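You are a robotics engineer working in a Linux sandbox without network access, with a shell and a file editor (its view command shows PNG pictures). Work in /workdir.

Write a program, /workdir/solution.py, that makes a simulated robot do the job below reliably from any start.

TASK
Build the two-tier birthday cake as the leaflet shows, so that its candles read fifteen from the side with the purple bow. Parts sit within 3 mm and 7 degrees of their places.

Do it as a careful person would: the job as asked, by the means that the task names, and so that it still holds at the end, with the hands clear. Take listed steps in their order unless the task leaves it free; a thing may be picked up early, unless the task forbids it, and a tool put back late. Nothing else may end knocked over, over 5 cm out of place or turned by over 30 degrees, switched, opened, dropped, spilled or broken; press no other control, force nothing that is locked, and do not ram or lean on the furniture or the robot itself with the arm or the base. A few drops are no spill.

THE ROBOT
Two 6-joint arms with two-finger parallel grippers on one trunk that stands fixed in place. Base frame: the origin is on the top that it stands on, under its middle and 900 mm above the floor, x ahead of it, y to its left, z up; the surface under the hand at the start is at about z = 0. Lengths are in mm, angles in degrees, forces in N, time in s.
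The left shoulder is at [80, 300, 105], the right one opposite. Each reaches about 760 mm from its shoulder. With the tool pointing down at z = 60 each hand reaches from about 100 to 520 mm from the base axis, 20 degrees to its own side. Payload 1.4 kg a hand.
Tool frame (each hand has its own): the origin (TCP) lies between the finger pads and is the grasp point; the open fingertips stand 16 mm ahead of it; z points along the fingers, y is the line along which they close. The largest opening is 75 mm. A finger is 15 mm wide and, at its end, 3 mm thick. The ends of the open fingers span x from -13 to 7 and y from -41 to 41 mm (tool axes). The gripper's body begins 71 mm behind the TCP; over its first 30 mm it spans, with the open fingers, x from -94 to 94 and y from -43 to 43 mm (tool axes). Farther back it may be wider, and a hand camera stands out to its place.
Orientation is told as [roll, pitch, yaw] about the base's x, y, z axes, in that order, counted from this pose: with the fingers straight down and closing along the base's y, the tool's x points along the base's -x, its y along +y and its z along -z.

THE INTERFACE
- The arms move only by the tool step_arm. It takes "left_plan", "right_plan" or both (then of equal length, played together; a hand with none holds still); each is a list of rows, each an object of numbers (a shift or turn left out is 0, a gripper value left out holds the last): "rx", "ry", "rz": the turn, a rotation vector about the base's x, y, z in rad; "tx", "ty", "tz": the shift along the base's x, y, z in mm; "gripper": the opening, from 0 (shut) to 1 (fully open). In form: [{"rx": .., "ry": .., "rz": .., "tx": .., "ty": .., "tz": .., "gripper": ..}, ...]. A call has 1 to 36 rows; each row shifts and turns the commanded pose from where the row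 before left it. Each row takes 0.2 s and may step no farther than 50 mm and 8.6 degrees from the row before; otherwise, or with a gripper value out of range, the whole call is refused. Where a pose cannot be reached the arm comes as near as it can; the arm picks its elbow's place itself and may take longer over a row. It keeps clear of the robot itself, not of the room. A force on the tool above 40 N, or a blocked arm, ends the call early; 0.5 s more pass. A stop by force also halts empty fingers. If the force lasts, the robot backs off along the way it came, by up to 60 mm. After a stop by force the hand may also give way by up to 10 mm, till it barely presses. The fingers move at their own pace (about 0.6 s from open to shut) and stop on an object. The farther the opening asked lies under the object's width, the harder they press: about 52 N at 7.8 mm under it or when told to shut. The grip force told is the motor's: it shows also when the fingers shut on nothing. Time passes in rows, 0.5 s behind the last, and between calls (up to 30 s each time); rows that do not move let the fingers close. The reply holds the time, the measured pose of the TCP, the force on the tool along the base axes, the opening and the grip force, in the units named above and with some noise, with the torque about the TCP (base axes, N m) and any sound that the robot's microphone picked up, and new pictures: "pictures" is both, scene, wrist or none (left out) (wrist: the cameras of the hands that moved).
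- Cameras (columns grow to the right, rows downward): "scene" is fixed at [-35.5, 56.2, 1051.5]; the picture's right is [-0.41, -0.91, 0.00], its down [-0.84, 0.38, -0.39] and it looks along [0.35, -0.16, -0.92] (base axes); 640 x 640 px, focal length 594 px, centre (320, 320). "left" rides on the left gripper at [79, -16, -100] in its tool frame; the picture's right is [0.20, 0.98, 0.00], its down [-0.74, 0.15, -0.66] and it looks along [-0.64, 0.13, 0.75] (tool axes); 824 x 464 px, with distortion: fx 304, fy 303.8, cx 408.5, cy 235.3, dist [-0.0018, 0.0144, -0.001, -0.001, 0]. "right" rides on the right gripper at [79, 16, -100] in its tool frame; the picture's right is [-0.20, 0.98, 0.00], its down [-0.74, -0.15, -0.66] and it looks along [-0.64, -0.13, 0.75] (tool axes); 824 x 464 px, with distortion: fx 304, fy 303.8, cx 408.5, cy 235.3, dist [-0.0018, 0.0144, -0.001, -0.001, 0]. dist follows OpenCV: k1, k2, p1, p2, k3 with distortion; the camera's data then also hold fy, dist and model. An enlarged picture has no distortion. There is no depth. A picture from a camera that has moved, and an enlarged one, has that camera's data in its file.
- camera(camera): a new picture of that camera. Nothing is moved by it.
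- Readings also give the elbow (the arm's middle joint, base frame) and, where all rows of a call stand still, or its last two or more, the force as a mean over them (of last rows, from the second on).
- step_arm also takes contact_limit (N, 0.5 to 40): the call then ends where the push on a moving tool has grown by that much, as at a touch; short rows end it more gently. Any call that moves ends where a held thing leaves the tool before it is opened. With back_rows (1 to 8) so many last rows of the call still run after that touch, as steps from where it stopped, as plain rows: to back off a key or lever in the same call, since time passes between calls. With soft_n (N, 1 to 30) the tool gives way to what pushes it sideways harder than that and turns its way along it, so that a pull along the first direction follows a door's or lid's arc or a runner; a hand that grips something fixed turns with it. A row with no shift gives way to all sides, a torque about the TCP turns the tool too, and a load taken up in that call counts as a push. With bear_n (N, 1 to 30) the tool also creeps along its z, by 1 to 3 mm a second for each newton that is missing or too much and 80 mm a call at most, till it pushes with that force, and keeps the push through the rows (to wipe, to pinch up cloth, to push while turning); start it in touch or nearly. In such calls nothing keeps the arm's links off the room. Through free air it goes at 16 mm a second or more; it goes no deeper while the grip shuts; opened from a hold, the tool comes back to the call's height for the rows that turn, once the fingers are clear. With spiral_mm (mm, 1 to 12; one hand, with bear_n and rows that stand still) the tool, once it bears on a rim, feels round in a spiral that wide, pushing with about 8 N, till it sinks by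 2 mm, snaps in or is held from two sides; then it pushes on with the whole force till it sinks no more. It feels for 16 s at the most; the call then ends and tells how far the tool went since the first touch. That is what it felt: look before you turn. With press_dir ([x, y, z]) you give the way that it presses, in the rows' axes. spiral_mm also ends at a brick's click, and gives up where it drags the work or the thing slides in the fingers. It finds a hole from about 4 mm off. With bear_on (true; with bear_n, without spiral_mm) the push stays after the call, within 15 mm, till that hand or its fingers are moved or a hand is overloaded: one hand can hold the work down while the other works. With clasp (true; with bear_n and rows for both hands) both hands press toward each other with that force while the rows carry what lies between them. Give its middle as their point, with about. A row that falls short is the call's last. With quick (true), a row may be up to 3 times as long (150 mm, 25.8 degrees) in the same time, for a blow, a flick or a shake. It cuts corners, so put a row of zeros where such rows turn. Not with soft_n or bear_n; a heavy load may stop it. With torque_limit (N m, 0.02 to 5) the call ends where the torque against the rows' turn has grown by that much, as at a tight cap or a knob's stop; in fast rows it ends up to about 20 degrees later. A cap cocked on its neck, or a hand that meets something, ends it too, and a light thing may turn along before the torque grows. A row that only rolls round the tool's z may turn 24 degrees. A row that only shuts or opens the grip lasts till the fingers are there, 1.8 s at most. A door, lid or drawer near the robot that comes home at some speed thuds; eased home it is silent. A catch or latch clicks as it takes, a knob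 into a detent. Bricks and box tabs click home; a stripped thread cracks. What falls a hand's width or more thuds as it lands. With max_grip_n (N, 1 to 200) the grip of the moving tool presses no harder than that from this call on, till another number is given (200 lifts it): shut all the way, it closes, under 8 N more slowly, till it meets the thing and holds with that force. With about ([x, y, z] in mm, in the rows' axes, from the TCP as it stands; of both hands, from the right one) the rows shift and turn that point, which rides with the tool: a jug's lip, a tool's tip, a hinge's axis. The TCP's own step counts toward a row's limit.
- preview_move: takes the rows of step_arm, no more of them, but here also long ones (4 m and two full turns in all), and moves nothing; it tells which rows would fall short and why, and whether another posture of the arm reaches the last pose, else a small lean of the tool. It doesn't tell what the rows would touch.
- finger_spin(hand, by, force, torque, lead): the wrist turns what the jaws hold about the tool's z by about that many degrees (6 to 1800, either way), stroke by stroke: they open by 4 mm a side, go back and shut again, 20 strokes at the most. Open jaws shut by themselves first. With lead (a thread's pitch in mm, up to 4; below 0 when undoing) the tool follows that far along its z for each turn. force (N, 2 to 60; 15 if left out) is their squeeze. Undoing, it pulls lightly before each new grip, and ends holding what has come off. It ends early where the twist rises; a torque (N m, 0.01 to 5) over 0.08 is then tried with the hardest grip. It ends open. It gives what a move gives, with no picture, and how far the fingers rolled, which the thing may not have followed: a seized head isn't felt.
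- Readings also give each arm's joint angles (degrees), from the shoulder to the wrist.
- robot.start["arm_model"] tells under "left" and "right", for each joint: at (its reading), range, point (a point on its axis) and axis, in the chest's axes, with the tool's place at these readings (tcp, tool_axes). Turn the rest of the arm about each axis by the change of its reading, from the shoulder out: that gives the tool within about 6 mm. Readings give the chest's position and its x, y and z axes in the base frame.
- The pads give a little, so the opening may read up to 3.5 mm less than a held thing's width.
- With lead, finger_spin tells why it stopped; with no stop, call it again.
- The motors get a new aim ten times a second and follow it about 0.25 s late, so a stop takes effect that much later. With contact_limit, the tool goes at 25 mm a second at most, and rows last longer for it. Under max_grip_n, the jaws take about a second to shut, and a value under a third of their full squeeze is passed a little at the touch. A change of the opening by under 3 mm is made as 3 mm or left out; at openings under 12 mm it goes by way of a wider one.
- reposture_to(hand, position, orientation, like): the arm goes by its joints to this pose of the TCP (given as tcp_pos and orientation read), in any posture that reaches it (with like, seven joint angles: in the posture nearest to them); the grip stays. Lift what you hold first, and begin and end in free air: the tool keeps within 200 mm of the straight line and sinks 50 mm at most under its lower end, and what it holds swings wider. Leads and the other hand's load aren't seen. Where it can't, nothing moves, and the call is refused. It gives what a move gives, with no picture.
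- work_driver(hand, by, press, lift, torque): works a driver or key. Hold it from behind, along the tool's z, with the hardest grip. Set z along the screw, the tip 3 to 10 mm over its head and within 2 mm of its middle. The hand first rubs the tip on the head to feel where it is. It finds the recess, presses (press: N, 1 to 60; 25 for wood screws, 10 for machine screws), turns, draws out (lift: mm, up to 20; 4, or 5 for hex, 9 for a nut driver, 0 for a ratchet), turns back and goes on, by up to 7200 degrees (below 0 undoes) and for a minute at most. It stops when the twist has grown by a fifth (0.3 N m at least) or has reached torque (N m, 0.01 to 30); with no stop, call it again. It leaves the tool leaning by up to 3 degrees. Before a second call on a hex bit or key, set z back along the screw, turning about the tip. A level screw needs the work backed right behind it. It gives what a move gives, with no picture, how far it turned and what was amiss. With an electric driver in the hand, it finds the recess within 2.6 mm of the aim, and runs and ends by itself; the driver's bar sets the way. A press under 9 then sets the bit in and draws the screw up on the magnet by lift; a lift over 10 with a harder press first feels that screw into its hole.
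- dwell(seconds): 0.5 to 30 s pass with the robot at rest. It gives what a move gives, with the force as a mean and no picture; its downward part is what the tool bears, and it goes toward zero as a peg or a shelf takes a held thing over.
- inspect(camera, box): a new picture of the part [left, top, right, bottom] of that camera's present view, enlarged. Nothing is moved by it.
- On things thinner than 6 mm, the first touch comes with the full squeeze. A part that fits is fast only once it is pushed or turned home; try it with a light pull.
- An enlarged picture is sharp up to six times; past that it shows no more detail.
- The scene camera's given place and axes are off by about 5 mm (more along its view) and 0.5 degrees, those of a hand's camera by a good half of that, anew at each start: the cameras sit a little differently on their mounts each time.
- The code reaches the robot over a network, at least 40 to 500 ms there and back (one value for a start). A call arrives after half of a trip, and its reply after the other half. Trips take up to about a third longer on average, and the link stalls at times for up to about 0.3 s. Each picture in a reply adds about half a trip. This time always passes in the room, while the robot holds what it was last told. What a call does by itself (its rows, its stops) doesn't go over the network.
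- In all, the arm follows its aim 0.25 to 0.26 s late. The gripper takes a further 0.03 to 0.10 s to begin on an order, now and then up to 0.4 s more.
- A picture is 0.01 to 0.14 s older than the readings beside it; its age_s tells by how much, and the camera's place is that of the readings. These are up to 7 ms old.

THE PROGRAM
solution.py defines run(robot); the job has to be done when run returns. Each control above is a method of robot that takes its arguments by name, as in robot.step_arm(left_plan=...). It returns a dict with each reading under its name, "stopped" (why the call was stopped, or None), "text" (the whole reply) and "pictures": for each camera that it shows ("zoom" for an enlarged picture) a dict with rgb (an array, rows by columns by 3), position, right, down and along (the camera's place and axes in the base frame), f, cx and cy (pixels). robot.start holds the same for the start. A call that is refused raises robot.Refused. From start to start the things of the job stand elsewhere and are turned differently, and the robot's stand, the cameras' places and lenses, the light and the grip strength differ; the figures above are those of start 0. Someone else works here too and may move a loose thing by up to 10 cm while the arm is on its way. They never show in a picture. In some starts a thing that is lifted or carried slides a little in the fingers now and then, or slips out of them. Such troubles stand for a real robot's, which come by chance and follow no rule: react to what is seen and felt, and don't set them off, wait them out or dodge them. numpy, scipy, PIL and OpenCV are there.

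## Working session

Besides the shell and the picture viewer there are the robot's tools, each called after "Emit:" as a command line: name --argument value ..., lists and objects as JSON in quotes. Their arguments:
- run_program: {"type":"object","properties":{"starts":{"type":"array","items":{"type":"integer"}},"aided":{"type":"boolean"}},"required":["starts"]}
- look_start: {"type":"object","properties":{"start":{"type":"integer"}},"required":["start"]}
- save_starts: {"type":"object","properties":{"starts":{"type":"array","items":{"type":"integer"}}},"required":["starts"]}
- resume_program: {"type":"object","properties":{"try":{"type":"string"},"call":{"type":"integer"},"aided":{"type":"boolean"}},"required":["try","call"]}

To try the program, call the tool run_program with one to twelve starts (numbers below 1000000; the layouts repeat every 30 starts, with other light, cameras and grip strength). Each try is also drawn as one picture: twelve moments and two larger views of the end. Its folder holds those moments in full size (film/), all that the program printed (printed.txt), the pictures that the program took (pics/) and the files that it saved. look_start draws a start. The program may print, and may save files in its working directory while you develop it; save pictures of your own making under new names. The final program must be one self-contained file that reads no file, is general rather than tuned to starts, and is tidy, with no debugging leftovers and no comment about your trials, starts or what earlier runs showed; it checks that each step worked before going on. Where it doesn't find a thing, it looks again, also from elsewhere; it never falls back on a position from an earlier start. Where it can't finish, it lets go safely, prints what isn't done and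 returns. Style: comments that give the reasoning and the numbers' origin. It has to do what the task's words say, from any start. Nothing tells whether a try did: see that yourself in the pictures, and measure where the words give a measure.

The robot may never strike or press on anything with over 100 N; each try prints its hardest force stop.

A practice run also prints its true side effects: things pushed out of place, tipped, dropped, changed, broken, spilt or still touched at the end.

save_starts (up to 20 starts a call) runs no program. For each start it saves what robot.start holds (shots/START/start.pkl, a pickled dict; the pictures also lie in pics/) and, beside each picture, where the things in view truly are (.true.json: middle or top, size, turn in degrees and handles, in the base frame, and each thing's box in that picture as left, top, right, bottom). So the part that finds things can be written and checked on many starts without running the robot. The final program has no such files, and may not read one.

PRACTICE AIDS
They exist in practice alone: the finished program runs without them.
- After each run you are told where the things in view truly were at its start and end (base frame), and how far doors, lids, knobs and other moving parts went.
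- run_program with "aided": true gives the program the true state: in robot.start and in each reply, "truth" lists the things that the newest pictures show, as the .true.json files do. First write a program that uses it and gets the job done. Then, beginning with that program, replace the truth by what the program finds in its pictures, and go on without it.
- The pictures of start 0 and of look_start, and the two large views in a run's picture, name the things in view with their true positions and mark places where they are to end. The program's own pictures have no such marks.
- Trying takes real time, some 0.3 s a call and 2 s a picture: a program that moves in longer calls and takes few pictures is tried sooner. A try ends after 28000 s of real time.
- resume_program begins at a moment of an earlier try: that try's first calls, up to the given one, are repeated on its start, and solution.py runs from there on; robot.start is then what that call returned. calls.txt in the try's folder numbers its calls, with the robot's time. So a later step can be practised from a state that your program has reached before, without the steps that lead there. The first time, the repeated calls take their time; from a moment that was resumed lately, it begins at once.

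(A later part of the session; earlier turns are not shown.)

Emit:
run_program --starts '[277,290,275,285,287,292,297,276,273,299,270,283]' --aided true

```text
start 277: the program ran to its end; ended at 1233 s after 736 calls; force stops 0; side effects: none; picture: runs/054_start277/film.png
truly, at the start (base frame, mm): large pink cake middle [274.0, -170.0, 40.0], turned 88.0 degrees; white cake pillar middle [425.0, 123.0, 57.0], turned 72.0 degrees; white cake pillar middle [552.0, 114.0, 57.0], turned -10.0 degrees; white cake pillar middle [267.0, 186.0, 47.0], turned -145.0 degrees; white cake pillar middle [546.0, 27.0, 57.0], turned -54.0 degrees; red rose pick middle [615.0, 109.0, 15.0], turned -141.0 degrees; red rose pick middle [437.0, 182.0, 34.0], turned -163.0 degrees; yellow rose pick middle [253.0, 70.0, 11.0], turned -3.0 degrees; yellow rose pick middle [420.0, 4.0, 22.0], turned 13.0 degrees; small pink cake middle [312.0, -430.0, 73.0], turned -88.0 degrees; purple one candle middle [165.0, -370.0, 44.0], turned -88.0 degrees; purple five candle middle [167.0, -445.0, 44.0], turned -88.0 degrees; gold crown topper middle [231.0, -571.0, 45.0], turned -40.0 degrees; water bottle cap middle [382.0, 312.0, 7.0], turned -90.0 degrees; leaflet middle [526.0, -237.0, 133.0], turned -90.0 degrees; dark trimmings board middle [418.0, 155.0, 22.0], turned -90.0 degrees
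truly, at the end (base frame, mm): large pink cake middle [275.0, -170.0, 40.0], turned 88.0 degrees; white cake pillar middle [308.0, -139.0, 95.0], turned 13.0 degrees; white cake pillar middle [306.0, -203.0, 95.0], turned -112.0 degrees; white cake pillar middle [244.0, -138.0, 95.0], turned 10.0 degrees; red rose pick middle [615.0, 109.0, 15.0], turned -141.0 degrees; red rose pick middle [437.0, 182.0, 34.0], turned -163.0 degrees; yellow rose pick middle [253.0, 70.0, 11.0], turned -3.0 degrees; yellow rose pick middle [420.0, 4.0, 22.0], turned 13.0 degrees; small pink cake middle [276.0, -170.0, 185.0], turned 90.0 degrees; purple one candle middle [305.0, -188.0, 210.0], turned 90.0 degrees; purple five candle middle [306.0, -152.0, 210.0], turned 90.0 degrees; gold crown topper middle [277.0, -170.0, 231.0], turned 142.0 degrees; dark tier board middle [267.0, -451.0, 15.0], turned -88.0 degrees; water bottle cap middle [382.0, 312.0, 7.0], turned -90.0 degrees; leaflet middle [526.0, -237.0, 133.0], turned -90.0 degrees
[736 t1233 c129] The cake is built. | setbacks 1

start 290: the program ran to its end; ended at 1152 s after 689 calls; force stops 0; side effects: none; picture: runs/054_start290/film.png
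truly, at the start (base frame, mm): large pink cake middle [272.0, -149.0, 40.0], turned 95.0 degrees; white cake pillar middle [387.0, -37.0, 12.0], turned 36.0 degrees; white cake pillar middle [530.0, 209.0, 57.0], turned -13.0 degrees; white cake pillar middle [296.0, 197.0, 57.0], turned -142.0 degrees; white cake pillar middle [412.0, 179.0, 57.0], turned -130.0 degrees; red rose pick middle [502.0, 3.0, 22.0], turned -87.0 degrees; red rose pick middle [210.0, 20.0, 22.0], turned -146.0 degrees; yellow rose pick middle [229.0, 66.0, 11.0], turned -175.0 degrees; yellow rose pick middle [434.0, 45.0, 25.0], turned 63.0 degrees; small pink cake middle [332.0, -411.0, 73.0], turned -88.0 degrees; purple one candle middle [184.0, -353.0, 44.0], turned -88.0 degrees; purple five candle middle [187.0, -428.0, 44.0], turned -88.0 degrees; gold crown topper middle [118.0, -560.0, 14.0], turned 2.0 degrees; water bottle cap middle [382.0, 312.0, 7.0], turned -90.0 degrees; leaflet middle [558.0, -237.0, 133.0], turned -90.0 degrees; dark trimmings board middle [418.0, 155.0, 22.0], turned -90.0 degrees
truly, at the end (base frame, mm): large pink cake middle [273.0, -149.0, 40.0], turned 95.0 degrees; white cake pillar middle [239.0, -119.0, 95.0], turned 47.0 degrees; white cake pillar middle [302.0, -115.0, 95.0], turned -55.0 degrees; red rose pick middle [502.0, 3.0, 22.0], turned -87.0 degrees; red rose pick middle [210.0, 20.0, 22.0], turned -146.0 degrees; yellow rose pick middle [229.0, 66.0, 11.0], turned -175.0 degrees; yellow rose pick middle [434.0, 45.0, 25.0], turned 63.0 degrees; small pink cake middle [274.0, -150.0, 185.0], turned 94.0 degrees; purple one candle middle [305.0, -165.0, 210.0], turned 96.0 degrees; purple five candle middle [302.0, -129.0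, 210.0], turned 94.0 degrees; gold crown topper middle [274.0, -149.0, 231.0], turned -172.0 degrees; dark tier board middle [288.0, -433.0, 15.0], turned -88.0 degrees; water bottle cap middle [382.0, 312.0, 7.0], turned -90.0 degrees
[689 t1152 c123] The cake is built. | setbacks 2

start 275: the program ran to its end; ended at 995 s after 597 calls; force stops 0; side effects: none; picture: runs/054_start275/film.png
truly, at the start (base frame, mm): large pink cake middle [293.0, -148.0, 40.0], turned -171.0 degrees; white cake pillar middle [536.0, 62.0, 57.0], turned 28.0 degrees; white cake pillar middle [521.0, 260.0, 57.0], turned 57.0 degrees; white cake pillar middle [558.0, 155.0, 20.0], turned -75.0 degrees; white cake pillar middle [409.0, 189.0, 33.0], turned -93.0 degrees; red rose pick middle [315.0, 292.0, 17.0], turned -162.0 degrees; red rose pick middle [431.0, -8.0, 22.0], turned 18.0 degrees; yellow rose pick middle [262.0, 41.0, 22.0], turned 24.0 degrees; small pink cake middle [325.0, -463.0, 73.0], turned -95.0 degrees; purple one candle middle [186.0, -386.0, 44.0], turned -95.0 degrees; purple five candle middle [180.0, -460.0, 44.0], turned -95.0 degrees; gold crown topper middle [303.0, -581.0, 45.0], turned 60.0 degrees; water bottle cap middle [382.0, 312.0, 7.0], turned -90.0 degrees; leaflet middle [547.0, -210.0, 133.0], turned -89.0 degrees; dark trimmings board middle [418.0, 155.0, 22.0], turned -90.0 degrees; dark tier board middle [279.0, -479.0, 15.0], turned -95.0 degrees
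truly, at the end (base frame, mm): large pink cake middle [293.0, -148.0, 40.0], turned -172.0 degrees; white cake pillar middle [330.0, -176.0, 95.0], turned 37.0 degrees; white cake pillar middle [266.0, -185.0, 95.0], turned 21.0 degrees; white cake pillar middle [257.0, -121.0, 95.0], turned 72.0 degrees; white cake pillar middle [321.0, -112.0, 95.0], turned -47.0 degrees; red rose pick middle [315.0, 292.0, 17.0], turned -162.0 degrees; red rose pick middle [431.0, -8.0, 22.0], turned 18.0 degrees; yellow rose pick middle [262.0, 41.0, 22.0], turned 24.0 degrees; yellow rose pick middle [199.0, 197.0, 15.0], turned -11.0 degrees; small pink cake middle [294.0, -149.0, 185.0], turned -171.0 degrees; purple one candle middle [306.0, -117.0, 210.0], turned -172.0 degrees; purple five candle middle [271.0, -121.0, 210.0], turned -171.0 degrees; gold crown topper middle [293.0, -148.0, 231.0], turned -125.0 degrees; dark tier board middle [279.0, -479.0, 15.0], turned -95.0 degrees
[597 t995 c138] The cake is built. | setbacks 0

start 285: the program ran to its end; ended at 985 s after 598 calls; force stops 0; side effects: none; picture: runs/054_start285/film.png
truly, at the start (base frame, mm): large pink cake middle [273.0, -147.0, 40.0], turned 175.0 degrees; white cake pillar middle [440.0, 277.0, 57.0], turned -9.0 degrees; white cake pillar middle [443.0, 193.0, 57.0], turned -110.0 degrees; white cake pillar middle [398.0, 200.0, 57.0], turned -25.0 degrees; white cake pillar middle [284.0, 82.0, 57.0], turned 12.0 degrees; red rose pick middle [597.0, 180.0, 11.0], turned 57.0 degrees; red rose pick middle [647.0, 146.0, 11.0], turned 166.0 degrees; yellow rose pick middle [276.0, 164.0, 17.0], turned -120.0 degrees; yellow rose pick middle [644.0, 94.0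, 11.0], turned -126.0 degrees; small pink cake middle [330.0, -415.0, 73.0], turned -91.0 degrees; purple one candle middle [186.0, -348.0, 44.0], turned -91.0 degrees; purple five candle middle [185.0, -423.0, 44.0], turned -91.0 degrees; gold crown topper middle [273.0, -551.0, 45.0], turned 150.0 degrees; water bottle cap middle [382.0, 312.0, 7.0], turned -90.0 degrees; leaflet middle [548.0, -220.0, 133.0], turned -90.0 degrees; dark trimmings board middle [418.0, 155.0, 22.0], turned -90.0 degrees
truly, at the end (base frame, mm): large pink cake middle [273.0, -147.0, 40.0], turned 175.0 degrees; white cake pillar middle [244.0, -113.0, 95.0], turned -142.0 degrees; white cake pillar middle [308.0, -118.0, 95.0], turned -70.0 degrees; white cake pillar middle [239.0, -176.0, 95.0], turned 82.0 degrees; red rose pick middle [597.0, 180.0, 11.0], turned 57.0 degrees; red rose pick middle [647.0, 146.0, 11.0], turned 166.0 degrees; yellow rose pick middle [276.0, 164.0, 17.0], turned -120.0 degrees; yellow rose pick middle [644.0, 94.0, 11.0], turned -126.0 degrees; small pink cake middle [274.0, -148.0, 185.0], turned 175.0 degrees; purple one candle middle [293.0, -120.0, 210.0], turned 175.0 degrees; purple five candle middle [258.0, -117.0, 210.0], turned 175.0 degrees; gold crown topper middle [274.0, -148.0, 231.0], turned -28.0 degrees; dark tier board middle [285.0, -434.0, 15.0], turned -91.0 degrees; water bottle cap middle [382.0, 312.0, 7.0], turned -90.0 degrees
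[598 t985 c125] The cake is built. | setbacks 0

start 287: the program ran to its end; ended at 813 s after 520 calls; force stops 0; side effects: none; picture: runs/054_start287/film.png
truly, at the start (base frame, mm): large pink cake middle [213.0, -51.0, 40.0], turned -178.0 degrees; white cake pillar middle [541.0, 144.0, 57.0], turned -11.0 degrees; white cake pillar middle [414.0, 288.0, 57.0], turned -179.0 degrees; white cake pillar middle [291.0, 336.0, 57.0], turned -76.0 degrees; white cake pillar middle [538.0, 286.0, 57.0], turned -5.0 degrees; red rose pick middle [451.0, -4.0, 11.0], turned 40.0 degrees; red rose pick middle [576.0, 379.0, 22.0], turned 21.0 degrees; yellow rose pick middle [429.0, 67.0, 22.0], turned 128.0 degrees; yellow rose pick middle [272.0, 175.0, 17.0], turned 116.0 degrees; small pink cake middle [333.0, -347.0, 73.0], turned -91.0 degrees; purple five candle middle [187.0, -354.0, 44.0], turned -91.0 degrees; gold crown topper middle [169.0, -475.0, 45.0], turned 92.0 degrees; dark trimmings board middle [418.0, 255.0, 22.0], turned -90.0 degrees; water bottle cap middle [382.0, 412.0, 7.0], turned -90.0 degrees; dark tier board middle [287.0, -366.0, 15.0], turned -91.0 degrees; leaflet middle [555.0, -114.0, 133.0], turned -91.0 degrees
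truly, at the end (base frame, mm): large pink cake middle [213.0, -51.0, 40.0], turned -178.0 degrees; white cake pillar middle [246.0, -83.0, 95.0], turned -179.0 degrees; white cake pillar middle [244.0, -18.0, 95.0], turned -73.0 degrees; red rose pick middle [451.0, -4.0, 11.0], turned 40.0 degrees; red rose pick middle [576.0, 379.0, 22.0], turned 21.0 degrees; yellow rose pick middle [429.0, 67.0, 22.0], turned 128.0 degrees; yellow rose pick middle [272.0, 175.0, 17.0], turned 116.0 degrees; small pink cake middle [213.0, -51.0, 185.0], turned -178.0 degrees; purple one candle middle [230.0, -20.0, 210.0], turned -178.0 degrees; purple five candle middle [194.0, -21.0, 210.0], turned -178.0 degrees; gold crown topper middle [213.0, -51.0, 231.0], turned -94.0 degrees; dark tier board middle [287.0, -366.0, 15.0], turned -91.0 degrees; water bottle cap middle [382.0, 412.0, 7.0], turned -90.0 degrees; dark trimmings board middle [418.0, 255.0, 22.0], turned -90.0 degrees
[520 t813 c113] The cake is built. | setbacks 0

start 292: the program ran to its end; ended at 997 s after 630 calls; force stops 0; side effects: none; picture: runs/054_start292/film.png
truly, at the start (base frame, mm): large pink cake middle [255.0, -159.0, 40.0], turned -93.0 degrees; white cake pillar middle [292.0, 194.0, 57.0], turned -9.0 degrees; white cake pillar middle [466.0, 335.0, 12.0], turned -179.0 degrees; white cake pillar middle [303.0, 248.0, 57.0], turned -179.0 degrees; white cake pillar middle [307.0, 70.0, 57.0], turned 73.0 degrees; red rose pick middle [285.0, 23.0, 17.0], turned 121.0 degrees; red rose pick middle [399.0, 74.0, 32.0], turned 92.0 degrees; yellow rose pick middle [271.0, 114.0, 17.0], turned 30.0 degrees; yellow rose pick middle [516.0, 165.0, 32.0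], turned 44.0 degrees; small pink cake middle [338.0, -425.0, 73.0], turned -90.0 degrees; purple five candle middle [193.0, -435.0, 44.0], turned -90.0 degrees; gold crown topper middle [168.0, -565.0, 45.0], turned 146.0 degrees; water bottle cap middle [382.0, 312.0, 7.0], turned -90.0 degrees; dark trimmings board middle [418.0, 155.0, 22.0], turned -90.0 degrees; leaflet middle [557.0, -207.0, 133.0], turned -90.0 degrees; dark tier board middle [293.0, -445.0, 15.0], turned -90.0 degrees
truly, at the end (base frame, mm): large pink cake middle [255.0, -158.0, 40.0], turned -93.0 degrees; white cake pillar middle [288.0, -128.0, 95.0], turned -166.0 degrees; red rose pick middle [285.0, 23.0, 17.0], turned 121.0 degrees; red rose pick middle [399.0, 74.0, 32.0], turned 92.0 degrees; yellow rose pick middle [272.0, 115.0, 17.0], turned 29.0 degrees; yellow rose pick middle [516.0, 165.0, 32.0], turned 44.0 degrees; small pink cake middle [256.0, -157.0, 185.0], turned -93.0 degrees; purple one candle middle [226.0, -138.0, 210.0], turned -93.0 degrees; purple five candle middle [225.0, -174.0, 210.0], turned -95.0 degrees; gold crown topper middle [256.0, -158.0, 231.0], turned -25.0 degrees; dark tier board middle [293.0, -445.0, 15.0], turned -90.0 degrees; water bottle cap middle [382.0, 312.0, 7.0], turned -90.0 degrees
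[630 t997 c133] The cake is built. | setbacks 1

start 297: the program ran to its end; ended at 1120 s after 573 calls; force stops 0; side effects: none; picture: runs/054_start297/film.png
truly, at the start (base frame, mm): large pink cake middle [259.0, -166.0, 40.0], turned -94.0 degrees; white cake pillar middle [285.0, 158.0, 57.0], turned -171.0 degrees; white cake pillar middle [539.0, 16.0, 47.0], turned 172.0 degrees; white cake pillar middle [312.0, 246.0, 57.0], turned 88.0 degrees; white cake pillar middle [392.0, 119.0, 57.0], turned 151.0 degrees; red rose pick middle [403.0, 205.0, 21.0], turned 75.0 degrees; red rose pick middle [262.0, 26.0, 25.0], turned 74.0 degrees; yellow rose pick middle [522.0, 121.0, 32.0], turned 40.0 degrees; yellow rose pick middle [582.0, 394.0, 11.0], turned 171.0 degrees; small pink cake middle [335.0, -424.0, 73.0], turned -92.0 degrees; purple one candle middle [192.0, -356.0, 44.0], turned -92.0 degrees; gold crown topper middle [128.0, -514.0, 19.0], turned 84.0 degrees; water bottle cap middle [382.0, 312.0, 7.0], turned -90.0 degrees; leaflet middle [549.0, -226.0, 133.0], turned -91.0 degrees; dark trimmings board middle [418.0, 155.0, 22.0], turned -90.0 degrees; dark tier board middle [290.0, -443.0, 15.0], turned -92.0 degrees
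truly, at the end (base frame, mm): large pink cake middle [259.0, -165.0, 40.0], turned -94.0 degrees; white cake pillar middle [225.0, -195.0, 95.0], turned -158.0 degrees; white cake pillar middle [230.0, -131.0, 95.0], turned -116.0 degrees; red rose pick middle [403.0, 205.0, 21.0], turned 75.0 degrees; yellow rose pick middle [522.0, 121.0, 32.0], turned 40.0 degrees; yellow rose pick middle [582.0, 394.0, 11.0], turned 171.0 degrees; small pink cake middle [260.0, -165.0, 185.0], turned -94.0 degrees; purple one candle middle [231.0, -145.0, 210.0], turned -95.0 degrees; purple five candle middle [229.0, -181.0, 210.0], turned -94.0 degrees; gold crown topper middle [260.0, -165.0, 231.0], turned -2.0 degrees; dark tier board middle [290.0, -443.0, 15.0], turned -92.0 degrees; water bottle cap middle [382.0, 312.0, 7.0], turned -90.0 degrees
[573 t1120 c129] The cake is built. | setbacks 3

start 276: the program ran to its end; ended at 1485 s after 725 calls; force stops 0; side effects: cake top tier broken; cake top tier is still touched; picture: runs/054_start276/film.png
truly, at the start (base frame, mm): large pink cake middle [276.0, -161.0, 40.0], turned -97.0 degrees; white cake pillar middle [394.0, 110.0, 57.0], turned -23.0 degrees; white cake pillar middle [441.0, 200.0, 57.0], turned 151.0 degrees; white cake pillar middle [396.0, 167.0, 57.0], turned -106.0 degrees; white cake pillar middle [296.0, 162.0, 57.0], turned -159.0 degrees; red rose pick middle [614.0, 60.0, 11.0], turned -56.0 degrees; red rose pick middle [336.0, -36.0, 11.0], turned -20.0 degrees; yellow rose pick middle [547.0, 269.0, 21.0], turned 164.0 degrees; yellow rose pick middle [307.0, 24.0, 17.0], turned -38.0 degrees; small pink cake middle [338.0, -425.0, 73.0], turned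 -90.0 degrees; purple one candle middle [193.0, -361.0, 44.0], turned -90.0 degrees; purple five candle middle [193.0, -435.0, 44.0], turned -90.0 degrees; gold crown topper middle [181.0, -572.0, 45.0], turned 11.0 degrees; water bottle cap middle [382.0, 312.0, 7.0], turned -90.0 degrees; leaflet middle [548.0, -220.0, 133.0], turned -90.0 degrees; dark trimmings board middle [418.0, 155.0, 22.0], turned -90.0 degrees
truly, at the end (base frame, mm): large pink cake middle [276.0, -160.0, 40.0], turned -97.0 degrees; white cake pillar middle [240.0, -189.0, 95.0], turned 24.0 degrees; white cake pillar middle [248.0, -125.0, 95.0], turned 125.0 degrees; white cake pillar middle [312.0, -133.0, 95.0], turned 158.0 degrees; white cake pillar middle [303.0, -196.0, 95.0], turned 173.0 degrees; red rose pick middle [614.0, 60.0, 11.0], turned -56.0 degrees; red rose pick middle [336.0, -36.0, 11.0], turned -20.0 degrees; yellow rose pick middle [547.0, 269.0, 21.0], turned 164.0 degrees; yellow rose pick middle [307.0, 24.0, 17.0], turned -38.0 degrees; small pink cake middle [272.0, -156.0, 211.0], turned -92.0 degrees; purple one candle middle [193.0, -360.0, 44.0], turned -90.0 degrees; purple five candle middle [193.0, -435.0, 44.0], turned -90.0 degrees; gold crown topper middle [181.0, -572.0, 45.0], turned 11.0 degrees; leaflet middle [548.0, -220.0, 133.0], turned -90.0 degrees; dark trimmings board middle [418.0, 155.0, 22.0], turned -90.0 degrees; dark tier board middle [293.0, -445.0, 15.0], turned -90.0 degrees
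()
  File "solution.py", line 2651, in build
    self.fill(places)
    ~~~~~~~~~^^^^^^^^
  File "solution.py", line 2796, in fill2
    if time.time()>WALL: checkpoint(self);raise TimeoutError('wall cap')
                                          ^^^^^^^^^^^^^^^^^^^^^^^^^^^^^^
TimeoutError: wall cap

 | setbacks 8

start 273: the program ran to its end; ended at 1107 s after 636 calls; force stops 0; side effects: none; picture: runs/054_start273/film.png
truly, at the start (base frame, mm): large pink cake middle [203.0, -19.0, 40.0], turned 0.0 degrees; white cake pillar middle [203.0, 194.0, 12.0], turned 92.0 degrees; white cake pillar middle [510.0, 334.0, 57.0], turned -137.0 degrees; white cake pillar middle [521.0, 230.0, 57.0], turned 122.0 degrees; white cake pillar middle [319.0, 224.0, 57.0], turned -110.0 degrees; red rose pick middle [175.0, 356.0, 11.0], turned -67.0 degrees; red rose pick middle [427.0, 241.0, 32.0], turned 178.0 degrees; yellow rose pick middle [558.0, 143.0, 17.0], turned -28.0 degrees; yellow rose pick middle [406.0, 334.0, 21.0], turned 126.0 degrees; small pink cake middle [333.0, -321.0, 73.0], turned -89.0 degrees; purple five candle middle [188.0, -334.0, 44.0], turned -89.0 degrees; gold crown topper middle [153.0, -467.0, 45.0], turned 124.0 degrees; dark trimmings board middle [418.0, 255.0, 22.0], turned -90.0 degrees; water bottle cap middle [382.0, 412.0, 7.0], turned -90.0 degrees; dark tier board middle [288.0, -342.0, 15.0], turned -89.0 degrees; leaflet middle [554.0, -113.0, 133.0], turned -91.0 degrees
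truly, at the end (base frame, mm): large pink cake middle [202.0, -20.0, 40.0], turned 0.0 degrees; white cake pillar middle [235.0, 12.0, 95.0], turned -151.0 degrees; red rose pick middle [175.0, 356.0, 11.0], turned -67.0 degrees; red rose pick middle [427.0, 241.0, 32.0], turned 178.0 degrees; yellow rose pick middle [558.0, 143.0, 17.0], turned -28.0 degrees; yellow rose pick middle [406.0, 334.0, 21.0], turned 126.0 degrees; small pink cake middle [203.0, -21.0, 185.0], turned -1.0 degrees; purple one candle middle [185.0, -50.0, 210.0], turned -2.0 degrees; purple five candle middle [221.0, -51.0, 210.0], turned 1.0 degrees; gold crown topper middle [203.0, -20.0, 231.0], turned -57.0 degrees; dark tier board middle [288.0, -342.0, 15.0], turned -89.0 degrees; water bottle cap middle [382.0, 412.0, 7.0], turned -90.0 degrees; dark trimmings board middle [418.0, 255.0, 22.0], turned -90.0 degrees
[636 t1107 c145] The cake is built. | setbacks 0

start 299: the program ran to its end; ended at 1357 s after 856 calls; force stops 0; side effects: cake candle one is still touched; picture: runs/054_start299/film.png
truly, at the start (base frame, mm): large pink cake middle [231.0, -54.0, 40.0], turned 81.0 degrees; white cake pillar middle [538.0, 326.0, 57.0], turned 75.0 degrees; white cake pillar middle [430.0, 174.0, 57.0], turned -131.0 degrees; white cake pillar middle [270.0, 125.0, 47.0], turned 25.0 degrees; white cake pillar middle [326.0, 294.0, 57.0], turned -33.0 degrees; red rose pick middle [431.0, 252.0, 32.0], turned 160.0 degrees; red rose pick middle [345.0, -7.0, 15.0], turned 153.0 degrees; yellow rose pick middle [682.0, 149.0, 11.0], turned 29.0 degrees; small pink cake middle [335.0, -342.0, 73.0], turned -90.0 degrees; purple one candle middle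 [190.0, -278.0, 44.0], turned -90.0 degrees; purple five candle middle [190.0, -353.0, 44.0], turned -90.0 degrees; gold crown topper middle [310.0, -470.0, 45.0], turned -12.0 degrees; dark trimmings board middle [418.0, 255.0, 22.0], turned -90.0 degrees; water bottle cap middle [382.0, 412.0, 7.0], turned -90.0 degrees; dark tier board middle [290.0, -363.0, 15.0], turned -90.0 degrees; leaflet middle [554.0, -140.0, 133.0], turned -88.0 degrees
truly, at the end (base frame, mm): large pink cake middle [230.0, -47.0, 40.0], turned 81.0 degrees; white cake pillar middle [257.0, -83.0, 95.0], turned 1.0 degrees; white cake pillar middle [203.0, -9.0, 95.0], turned -161.0 degrees; white cake pillar middle [267.0, -19.0, 95.0], turned 109.0 degrees; white cake pillar middle [194.0, -73.0, 95.0], turned -87.0 degrees; red rose pick middle [431.0, 252.0, 32.0], turned 160.0 degrees; red rose pick middle [345.0, -6.0, 15.0], turned 151.0 degrees; yellow rose pick middle [682.0, 149.0, 11.0], turned 29.0 degrees; small pink cake middle [232.0, -46.0, 185.0], turned 82.0 degrees; purple one candle middle [256.0, -74.0, 240.0], turned 75.0 degrees; purple five candle middle [264.0, -32.0, 210.0], turned 82.0 degrees; gold crown topper middle [232.0, -46.0, 231.0], turned 170.0 degrees; leaflet middle [568.0, -133.0, 133.0], turned -86.0 degrees; dark tier board middle [290.0, -363.0, 15.0], turned -90.0 degrees; dark trimmings board middle [418.0, 255.0, 22.0], turned -90.0 degrees
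()
  File "solution.py", line 2651, in build
    self.fill(places)
    ~~~~~~~~~^^^^^^^^
  File "solution.py", line 2796, in fill2
    if time.time()>WALL: checkpoint(self);raise TimeoutError('wall cap')
                                          ^^^^^^^^^^^^^^^^^^^^^^^^^^^^^^
TimeoutError: wall cap

 | setbacks 5

start 270: the program ran to its end; ended at 1395 s after 734 calls; force stops 0; side effects: none; picture: runs/054_start270/film.png
truly, at the start (base frame, mm): large pink cake middle [272.0, -93.0, 40.0], turned -89.0 degrees; white cake pillar middle [551.0, 284.0, 57.0], turned -131.0 degrees; white cake pillar middle [569.0, 174.0, 47.0], turned -32.0 degrees; white cake pillar middle [561.0, 84.0, 18.0], turned -80.0 degrees; white cake pillar middle [329.0, 113.0, 57.0], turned -135.0 degrees; red rose pick middle [416.0, 313.0, 21.0], turned -92.0 degrees; red rose pick middle [426.0, 209.0, 21.0], turned 84.0 degrees; yellow rose pick middle [492.0, 58.0, 11.0], turned 77.0 degrees; yellow rose pick middle [438.0, -5.0, 11.0], turned 163.0 degrees; small pink cake middle [335.0, -387.0, 73.0], turned -91.0 degrees; purple five candle middle [190.0, -396.0, 44.0], turned -91.0 degrees; gold crown topper middle [114.0, -428.0, 14.0], turned -47.0 degrees; water bottle cap middle [382.0, 362.0, 7.0], turned -90.0 degrees; dark trimmings board middle [418.0, 205.0, 22.0], turned -90.0 degrees; leaflet middle [548.0, -170.0, 133.0], turned -90.0 degrees; dark tier board middle [290.0, -407.0, 15.0], turned -91.0 degrees
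truly, at the end (base frame, mm): large pink cake middle [273.0, -93.0, 40.0], turned -89.0 degrees; white cake pillar middle [305.0, -61.0, 95.0], turned 172.0 degrees; white cake pillar middle [241.0, -61.0, 95.0], turned 25.0 degrees; white cake pillar middle [241.0, -125.0, 95.0], turned -60.0 degrees; red rose pick middle [275.0, -171.0, 80.0], turned -117.0 degrees; red rose pick middle [272.0, -14.0, 80.0], turned 59.0 degrees; yellow rose pick middle [195.0, -93.0, 80.0], turned 33.0 degrees; small pink cake middle [273.0, -92.0, 185.0], turned -90.0 degrees; purple one candle middle [191.0, -321.0, 44.0], turned -91.0 degrees; purple five candle middle [243.0, -110.0, 210.0], turned -92.0 degrees; gold crown topper middle [273.0, -92.0, 231.0], turned -155.0 degrees; leaflet middle [548.0, -170.0, 133.0], turned -90.0 degrees; dark tier board middle [290.0, -407.0, 15.0], turned -91.0 degrees; dark trimmings board middle [418.0, 205.0, 22.0], turned -90.0 degrees
()
  File "solution.py", line 2651, in build
    self.fill(places)
    ~~~~~~~~~^^^^^^^^
  File "solution.py", line 2796, in fill2
    if time.time()>WALL: checkpoint(self);raise TimeoutError('wall cap')
                                          ^^^^^^^^^^^^^^^^^^^^^^^^^^^^^^
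TimeoutError: wall cap

 | setbacks 1

start 283: the program ran to its end; ended at 1645 s after 783 calls; force stops 0; side effects: none; picture: runs/054_start283/film.png
truly, at the start (base frame, mm): large pink cake middle [303.0, -39.0, 40.0], turned -95.0 degrees; white cake pillar middle [419.0, 352.0, 57.0], turned 78.0 degrees; white cake pillar middle [438.0, 70.0, 12.0], turned 0.0 degrees; white cake pillar middle [535.0, 303.0, 57.0], turned 27.0 degrees; white cake pillar middle [514.0, 150.0, 57.0], turned -30.0 degrees; red rose pick middle [436.0, 261.0, 21.0], turned -176.0 degrees; red rose pick middle [301.0, 316.0, 21.0], turned -59.0 degrees; yellow rose pick middle [310.0, 191.0, 32.0], turned 60.0 degrees; yellow rose pick middle [389.0, 36.0, 17.0], turned 157.0 degrees; small pink cake middle [335.0, -349.0, 73.0], turned -88.0 degrees; purple one candle middle [187.0, -291.0, 44.0], turned -88.0 degrees; purple five candle middle [190.0, -366.0, 44.0], turned -88.0 degrees; gold crown topper middle [165.0, -434.0, 45.0], turned 106.0 degrees; dark trimmings board middle [418.0, 255.0, 22.0], turned -90.0 degrees; water bottle cap middle [382.0, 412.0, 7.0], turned -90.0 degrees; dark tier board middle [290.0, -371.0, 15.0], turned -88.0 degrees
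truly, at the end (base frame, mm): large pink cake middle [302.0, -39.0, 40.0], turned -95.0 degrees; white cake pillar middle [332.0, -74.0, 95.0], turned 81.0 degrees; white cake pillar middle [274.0, -4.0, 95.0], turned 133.0 degrees; white cake pillar middle [338.0, -10.0, 95.0], turned -11.0 degrees; white cake pillar middle [268.0, -68.0, 95.0], turned -68.0 degrees; red rose pick middle [309.0, 39.0, 80.0], turned -81.0 degrees; red rose pick middle [296.0, -117.0, 80.0], turned -119.0 degrees; yellow rose pick middle [224.0, -32.0, 80.0], turned -10.0 degrees; yellow rose pick middle [389.0, 36.0, 17.0], turned 157.0 degrees; small pink cake middle [335.0, -349.0, 73.0], turned -88.0 degrees; purple one candle middle [187.0, -291.0, 44.0], turned -88.0 degrees; purple five candle middle [190.0, -366.0, 44.0], turned -88.0 degrees; gold crown topper middle [252.0, -414.0, 24.0], turned 103.0 degrees; dark trimmings board middle [419.0, 255.0, 22.0], turned -90.0 degrees; leaflet middle [548.0, -120.0, 133.0], turned -90.0 degrees; water bottle cap middle [382.0, 412.0, 7.0], turned -90.0 degrees
()
  File "solution.py", line 2651, in build
    self.fill(places)
    ~~~~~~~~~^^^^^^^^
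  File "solution.py", line 2796, in fill2
    if time.time()>WALL: checkpoint(self);raise TimeoutError('wall cap')
                                          ^^^^^^^^^^^^^^^^^^^^^^^^^^^^^^
TimeoutError: wall cap

 | setbacks 0
```

```bash
cd /workdir; for d in runs/054*; do echo == $d; grep SETBACK $d/log.txt | cut -c1-150; done; grep -v "  see" runs/054_start276/log.txt | awk '/small cake/{f=1} f' | awk '!/find_missing/' | cut -c1-170 | head -120
```

```text
== runs/054_start270
[586 t1144 c148] SETBACK the right arm stopped: out of reach
== runs/054_start273
== runs/054_start275
== runs/054_start276
[291 t604 c91] SETBACK the small cake does not sit right
[314 t639 c94] SETBACK the left arm stopped: stopped in row 3 (left hand): the held thing left the tool; the commanded pose is now the measured one
[365 t741 c99] SETBACK the grip is too hard
[442 t868 c107] SETBACK the small cake is not seen in its place
[560 t1146 c137] SETBACK the small cake does not sit right
[624 t1268 c146] SETBACK the small cake is not seen in its place
[707 t1452 c161] SETBACK the small cake cannot be made out above its place
[724 t1482 c164] SETBACK the small cake cannot be made out above its place
== runs/054_start277
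[326 t557 c95] SETBACK the fingers missed the small cake
== runs/054_start283
== runs/054_start285
== runs/054_start287
== runs/054_start290
[348 t636 c98] SETBACK the small cake does not sit right
[508 t885 c112] SETBACK the candle 1 sits otherwise in the fingers than was planned for
== runs/054_start292
[450 t697 c103] SETBACK the candle 5 does not find its way in
== runs/054_start297
[75 t242 c77] SETBACK the right arm stopped: out of reach
[91 t264 c79] SETBACK the right arm stopped: out of reach
[388 t782 c115] SETBACK the right arm stopped: stopped in row 7 (right hand): the held thing left the tool; the commanded pose is now the measured one
== runs/054_start299
[330 t619 c103] SETBACK the small cake does not sit right
[379 t713 c105] SETBACK the fingers missed the small cake
[555 t1006 c129] SETBACK the right arm stopped: stopped in row 29 (right hand): the arm was blocked; the commanded pose is now the measured one
[738 t1238 c139] SETBACK the candle 1 does not find its way in
[853 t1355 c142] SETBACK the candle 1 does not find its way in
[239 t506 c87] plan_pick small cake right cost 3.6 w12 z86 lean 30 at None from [ 338. -425.   24.] tilt 1 (1s)
[252 t524 c87] shut_gently (9.8, 5.1) (0s)
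[255 t527 c88] gauge pw (0s)
[255 t527 c88] plan_held small cake right cost 0.5 w12 z88 lean 30 at None (0s)
[261 t548 c88] change_side True (0s)
[263 t550 c89] gauge pw doubt 0.39 (1s)
[267 t555 c89] gauge pw doubt 0.36 (1s)
[269 t558 c89] poke (array([ 0.8, -0.9, -1.2]), [-0.3, -1.2, -5.3]) (0s)
[271 t560 c90] gauge pw doubt 0.35 (1s)
[271 t560 c90] let go [-0.4  0.9  9.5] [-1.3, -1.0, -5.8]
[291 t604 c91] sits small cake False [-11.6  -0.9   7.9] tilt 7.6 yaw -8.2
[291 t604 c91] SETBACK the small cake does not sit right
[291 t604 c91] the small cake does not sit right
[291 t604 c91] sits small cake False [-11.6  -0.9   7.9] tilt 7.6 yaw -8.2
[291 t604 c91] checkpoint 291
[291 t604 c92] plan_pick small cake left cost 20.2 w12 z89 lean 60 at None from [ 285. -156.  142.] tilt 8 (0s)
[291 t604 c92] plan_pick small cake left cost 20.2 w12 z89 lean 60 at None from [ 285. -156.  142.] tilt 8 (1s)
[309 t633 c93] shut_gently (9.5, 5.4) (0s)
[312 t636 c93] refind 0.56 (0s)
[312 t636 c93] gauge pw (1s)
[312 t636 c93] plan_held small cake left cost 2.8 w11 z93 lean 59 at None (0s)
[314 t639 c94] SETBACK the left arm stopped: stopped in row 3 (left hand): the held thing left the tool; the commanded pose is now the measured one
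[314 t639 c94] the left arm stopped: stopped in row 3 (left hand): the held thing left the tool; the commanded pose is now the measured one
[331 t678 c97] seek small cake (4s)
[331 t678 c97] sits small cake False [ 12.  -11.    1.7] tilt 0.5 yaw -17.3
[331 t678 c97] checkpoint 331
[331 t678 c98] plan_pick small cake left cost 17.1 w12 z85 lean 50 at None from [ 266. -149.  136.] tilt 0 (1s)
[365 t741 c99] SETBACK the grip is too hard
[370 t751 c99] shut_gently (9.5, 4.8) (0s)
[373 t754 c99] refind 0.76 (1s)
[373 t754 c99] gauge pw (1s)
[373 t754 c99] plan_held small cake left cost 0.7 w11 z89 lean 50 at None (0s)
[377 t762 c100] change_side True (0s)
[379 t764 c100] gauge pw doubt 0.86 (1s)
[382 t775 c101] change_side True (0s)
[384 t778 c101] gauge pw doubt 0.42 (1s)
[388 t782 c102] gauge pw doubt 0.51 (1s)
[397 t794 c102] poke (array([0. , 0.3, 1.5]), [-0.7, 2.5, -5.5]) (0s)
[399 t796 c103] gauge pw doubt 0.50 (1s)
[405 t802 c103] gauge pw doubt 0.50 (1s)
[409 t807 c103] poke (array([-1.7,  3.5, -1.8]), [0.6, -0.4, -1.3]) (0s)
[411 t810 c104] gauge pw doubt 0.48 (1s)
[417 t816 c105] gauge pw doubt 0.48 (1s)
[420 t820 c105] poke (array([-0.6,  0.5,  1.5]), [-2.0, 3.1, -6.4]) (0s)
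[423 t824 c106] gauge pw doubt 0.46 (1s)
[423 t824 c106] let go [ 0.7  1.4 10.7] [-0.9, 4.1, -6.2]
[442 t868 c107] SETBACK the small cake is not seen in its place
[442 t868 c107] the small cake is not seen in its place
[476 t962 c118] seek small cake (11s)
[476 t962 c118] sits small cake False [-0.8 -3.7  1.1] tilt 1.4 yaw 2.2
[476 t962 c118] checkpoint 476
[476 t962 c118] plan_pick small cake right cost 44.8 w12 z86 lean 30 at None from [ 279. -158.  135.] tilt 1 (1s)
[476 t962 c119] plan_pick small cake right cost 44.8 w12 z86 lean 30 at None from [ 279. -158.  135.] tilt 1 (1s)
[499 t1006 c119] shut_gently (10.0, 7.1) (0s)
[502 t1009 c120] refind 0.52 (1s)
[502 t1009 c120] gauge FAIL (1s)
[506 t1018 c122] refind 0.49 (1s)
[506 t1018 c122] gauge FAIL (2s)
[510 t1028 c123] gauge pw (1s)
[510 t1028 c123] plan_held small cake right cost 32.0 w12 z83 lean 30 at None (0s)
[515 t1043 c123] change_side True (0s)
[517 t1045 c125] refind 0.64 (1s)
[517 t1045 c125] gauge pw doubt 0.87 (2s)
[519 t1054 c125] change_side True (0s)
[521 t1056 c127] refind 0.68 (1s)
[521 t1056 c127] gauge pw doubt 0.68 (2s)
[523 t1062 c127] change_side True (0s)
[525 t1065 c129] refind 0.55 (1s)
[525 t1065 c129] gauge pw doubt 0.42 (2s)
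[529 t1070 c131] refind 0.62 (1s)
[529 t1070 c131] gauge pw doubt 0.66 (2s)
[531 t1077 c131] change_side True (0s)
[533 t1080 c133] refind 0.58 (1s)
[533 t1080 c133] gauge pw doubt 0.66 (2s)
[535 t1090 c134] change_side True (1s)
[537 t1092 c135] refind 0.64 (1s)
[537 t1092 c135] gauge pw doubt 0.57 (2s)
[539 t1097 c135] poke (array([ 0.4,  0.1, -0.3]), [-1.6, -0.7, -5.0]) (0s)
[541 t1099 c136] gauge pw doubt 0.56 (1s)
[541 t1099 c136] let go [-0.4 -0.8  9.3] [-1.4, 0.6, -3.7]
[547 t1106 c136] sits small cake False [-1.7 -1.3  7.9] tilt 2.0 yaw 0.0
[560 t1146 c137] sits small cake False [0.1 0.1 8. ] tilt 3.0 yaw -1.5
[560 t1146 c137] SETBACK the small cake does not sit right
[560 t1146 c137] the small cake does not sit right
[560 t1146 c137] sits small cake False [0.1 0.1 8. ] tilt 3.0 yaw -1.5
[560 t1146 c137] checkpoint 560
[560 t1146 c138] plan_pick small cake right cost 11.4 w12 z86 lean 30 at None from [ 275. -163.  142.] tilt 3 (0s)
[578 t1176 c138] shut_gently (9.8, 4.9) (0s)
[581 t1179 c139] refind 0.6 (1s)
[581 t1179 c139] gauge pw (1s)
[581 t1179 c139] plan_held small cake right cost 0.9 w12 z92 lean 31 at None (0s)
[585 t1185 c139] change_side True (0s)
[587 t1187 c141] refind 0.66 (1s)
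[587 t1187 c141] gauge pw doubt 0.79 (2s)
[590 t1200 c142] change_side True (0s)
[592 t1202 c143] refind 0.73 (1s)
[592 t1202 c143] gauge pw doubt 0.48 (1s)
[596 t1208 c144] refind 0.79 (1s)
[596 t1208 c144] gauge pw doubt 0.49 (1s)
[601 t1215 c144] poke (array([ 0.2,  0.1, -0.4]), [-0.4, -0.7, -3.8]) (0s)
[603 t1217 c145] gauge pw doubt 0.44 (1s)
[603 t1217 c145] let go [-0.1  0.2  9.1] [-1.0, -1.2, -4.1]
[624 t1268 c146] SETBACK the small cake is not seen in its place
[624 t1268 c146] the small cake is not seen in its place
[663 t1371 c154] seek small cake (8s)
[663 t1371 c154] sits small cake False [10.7 -0.6  0. ] tilt 1.2 yaw 16.7
[663 t1371 c154] checkpoint 663
[663 t1371 c155] plan_pick small cake right cost 44.3 w12 z86 lean 40 at None from [ 267. -160.  134.] tilt 1 (1s)
[663 t1371 c155] plan_pick small cake right cost 44.3 w12 z86 lean 40 at None from [ 267. -160.  134.] tilt 1 (1s)
[682 t1404 c156] shut_gently (10.0, 6.7) (0s)
[685 t1408 c156] refind 0.39 (0s)
[685 t1408 c156] gauge FAIL (1s)
[689 t1417 c157] gauge pw (1s)
[689 t1417 c157] plan_held small cake right cost 31.3 w12 z84 lean 41 at None (0s)
[693 t1423 c157] change_side True (0s)
[695 t1426 c158] gauge pw doubt 0.45 (0s)
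[699 t1430 c159] refind 0.54 (1s)
[699 t1430 c159] gauge FAIL doubt 1.14 (2s)
[701 t1440 c160] change_side True (0s)
[703 t1442 c160] gauge pw doubt 0.67 (0s)
```

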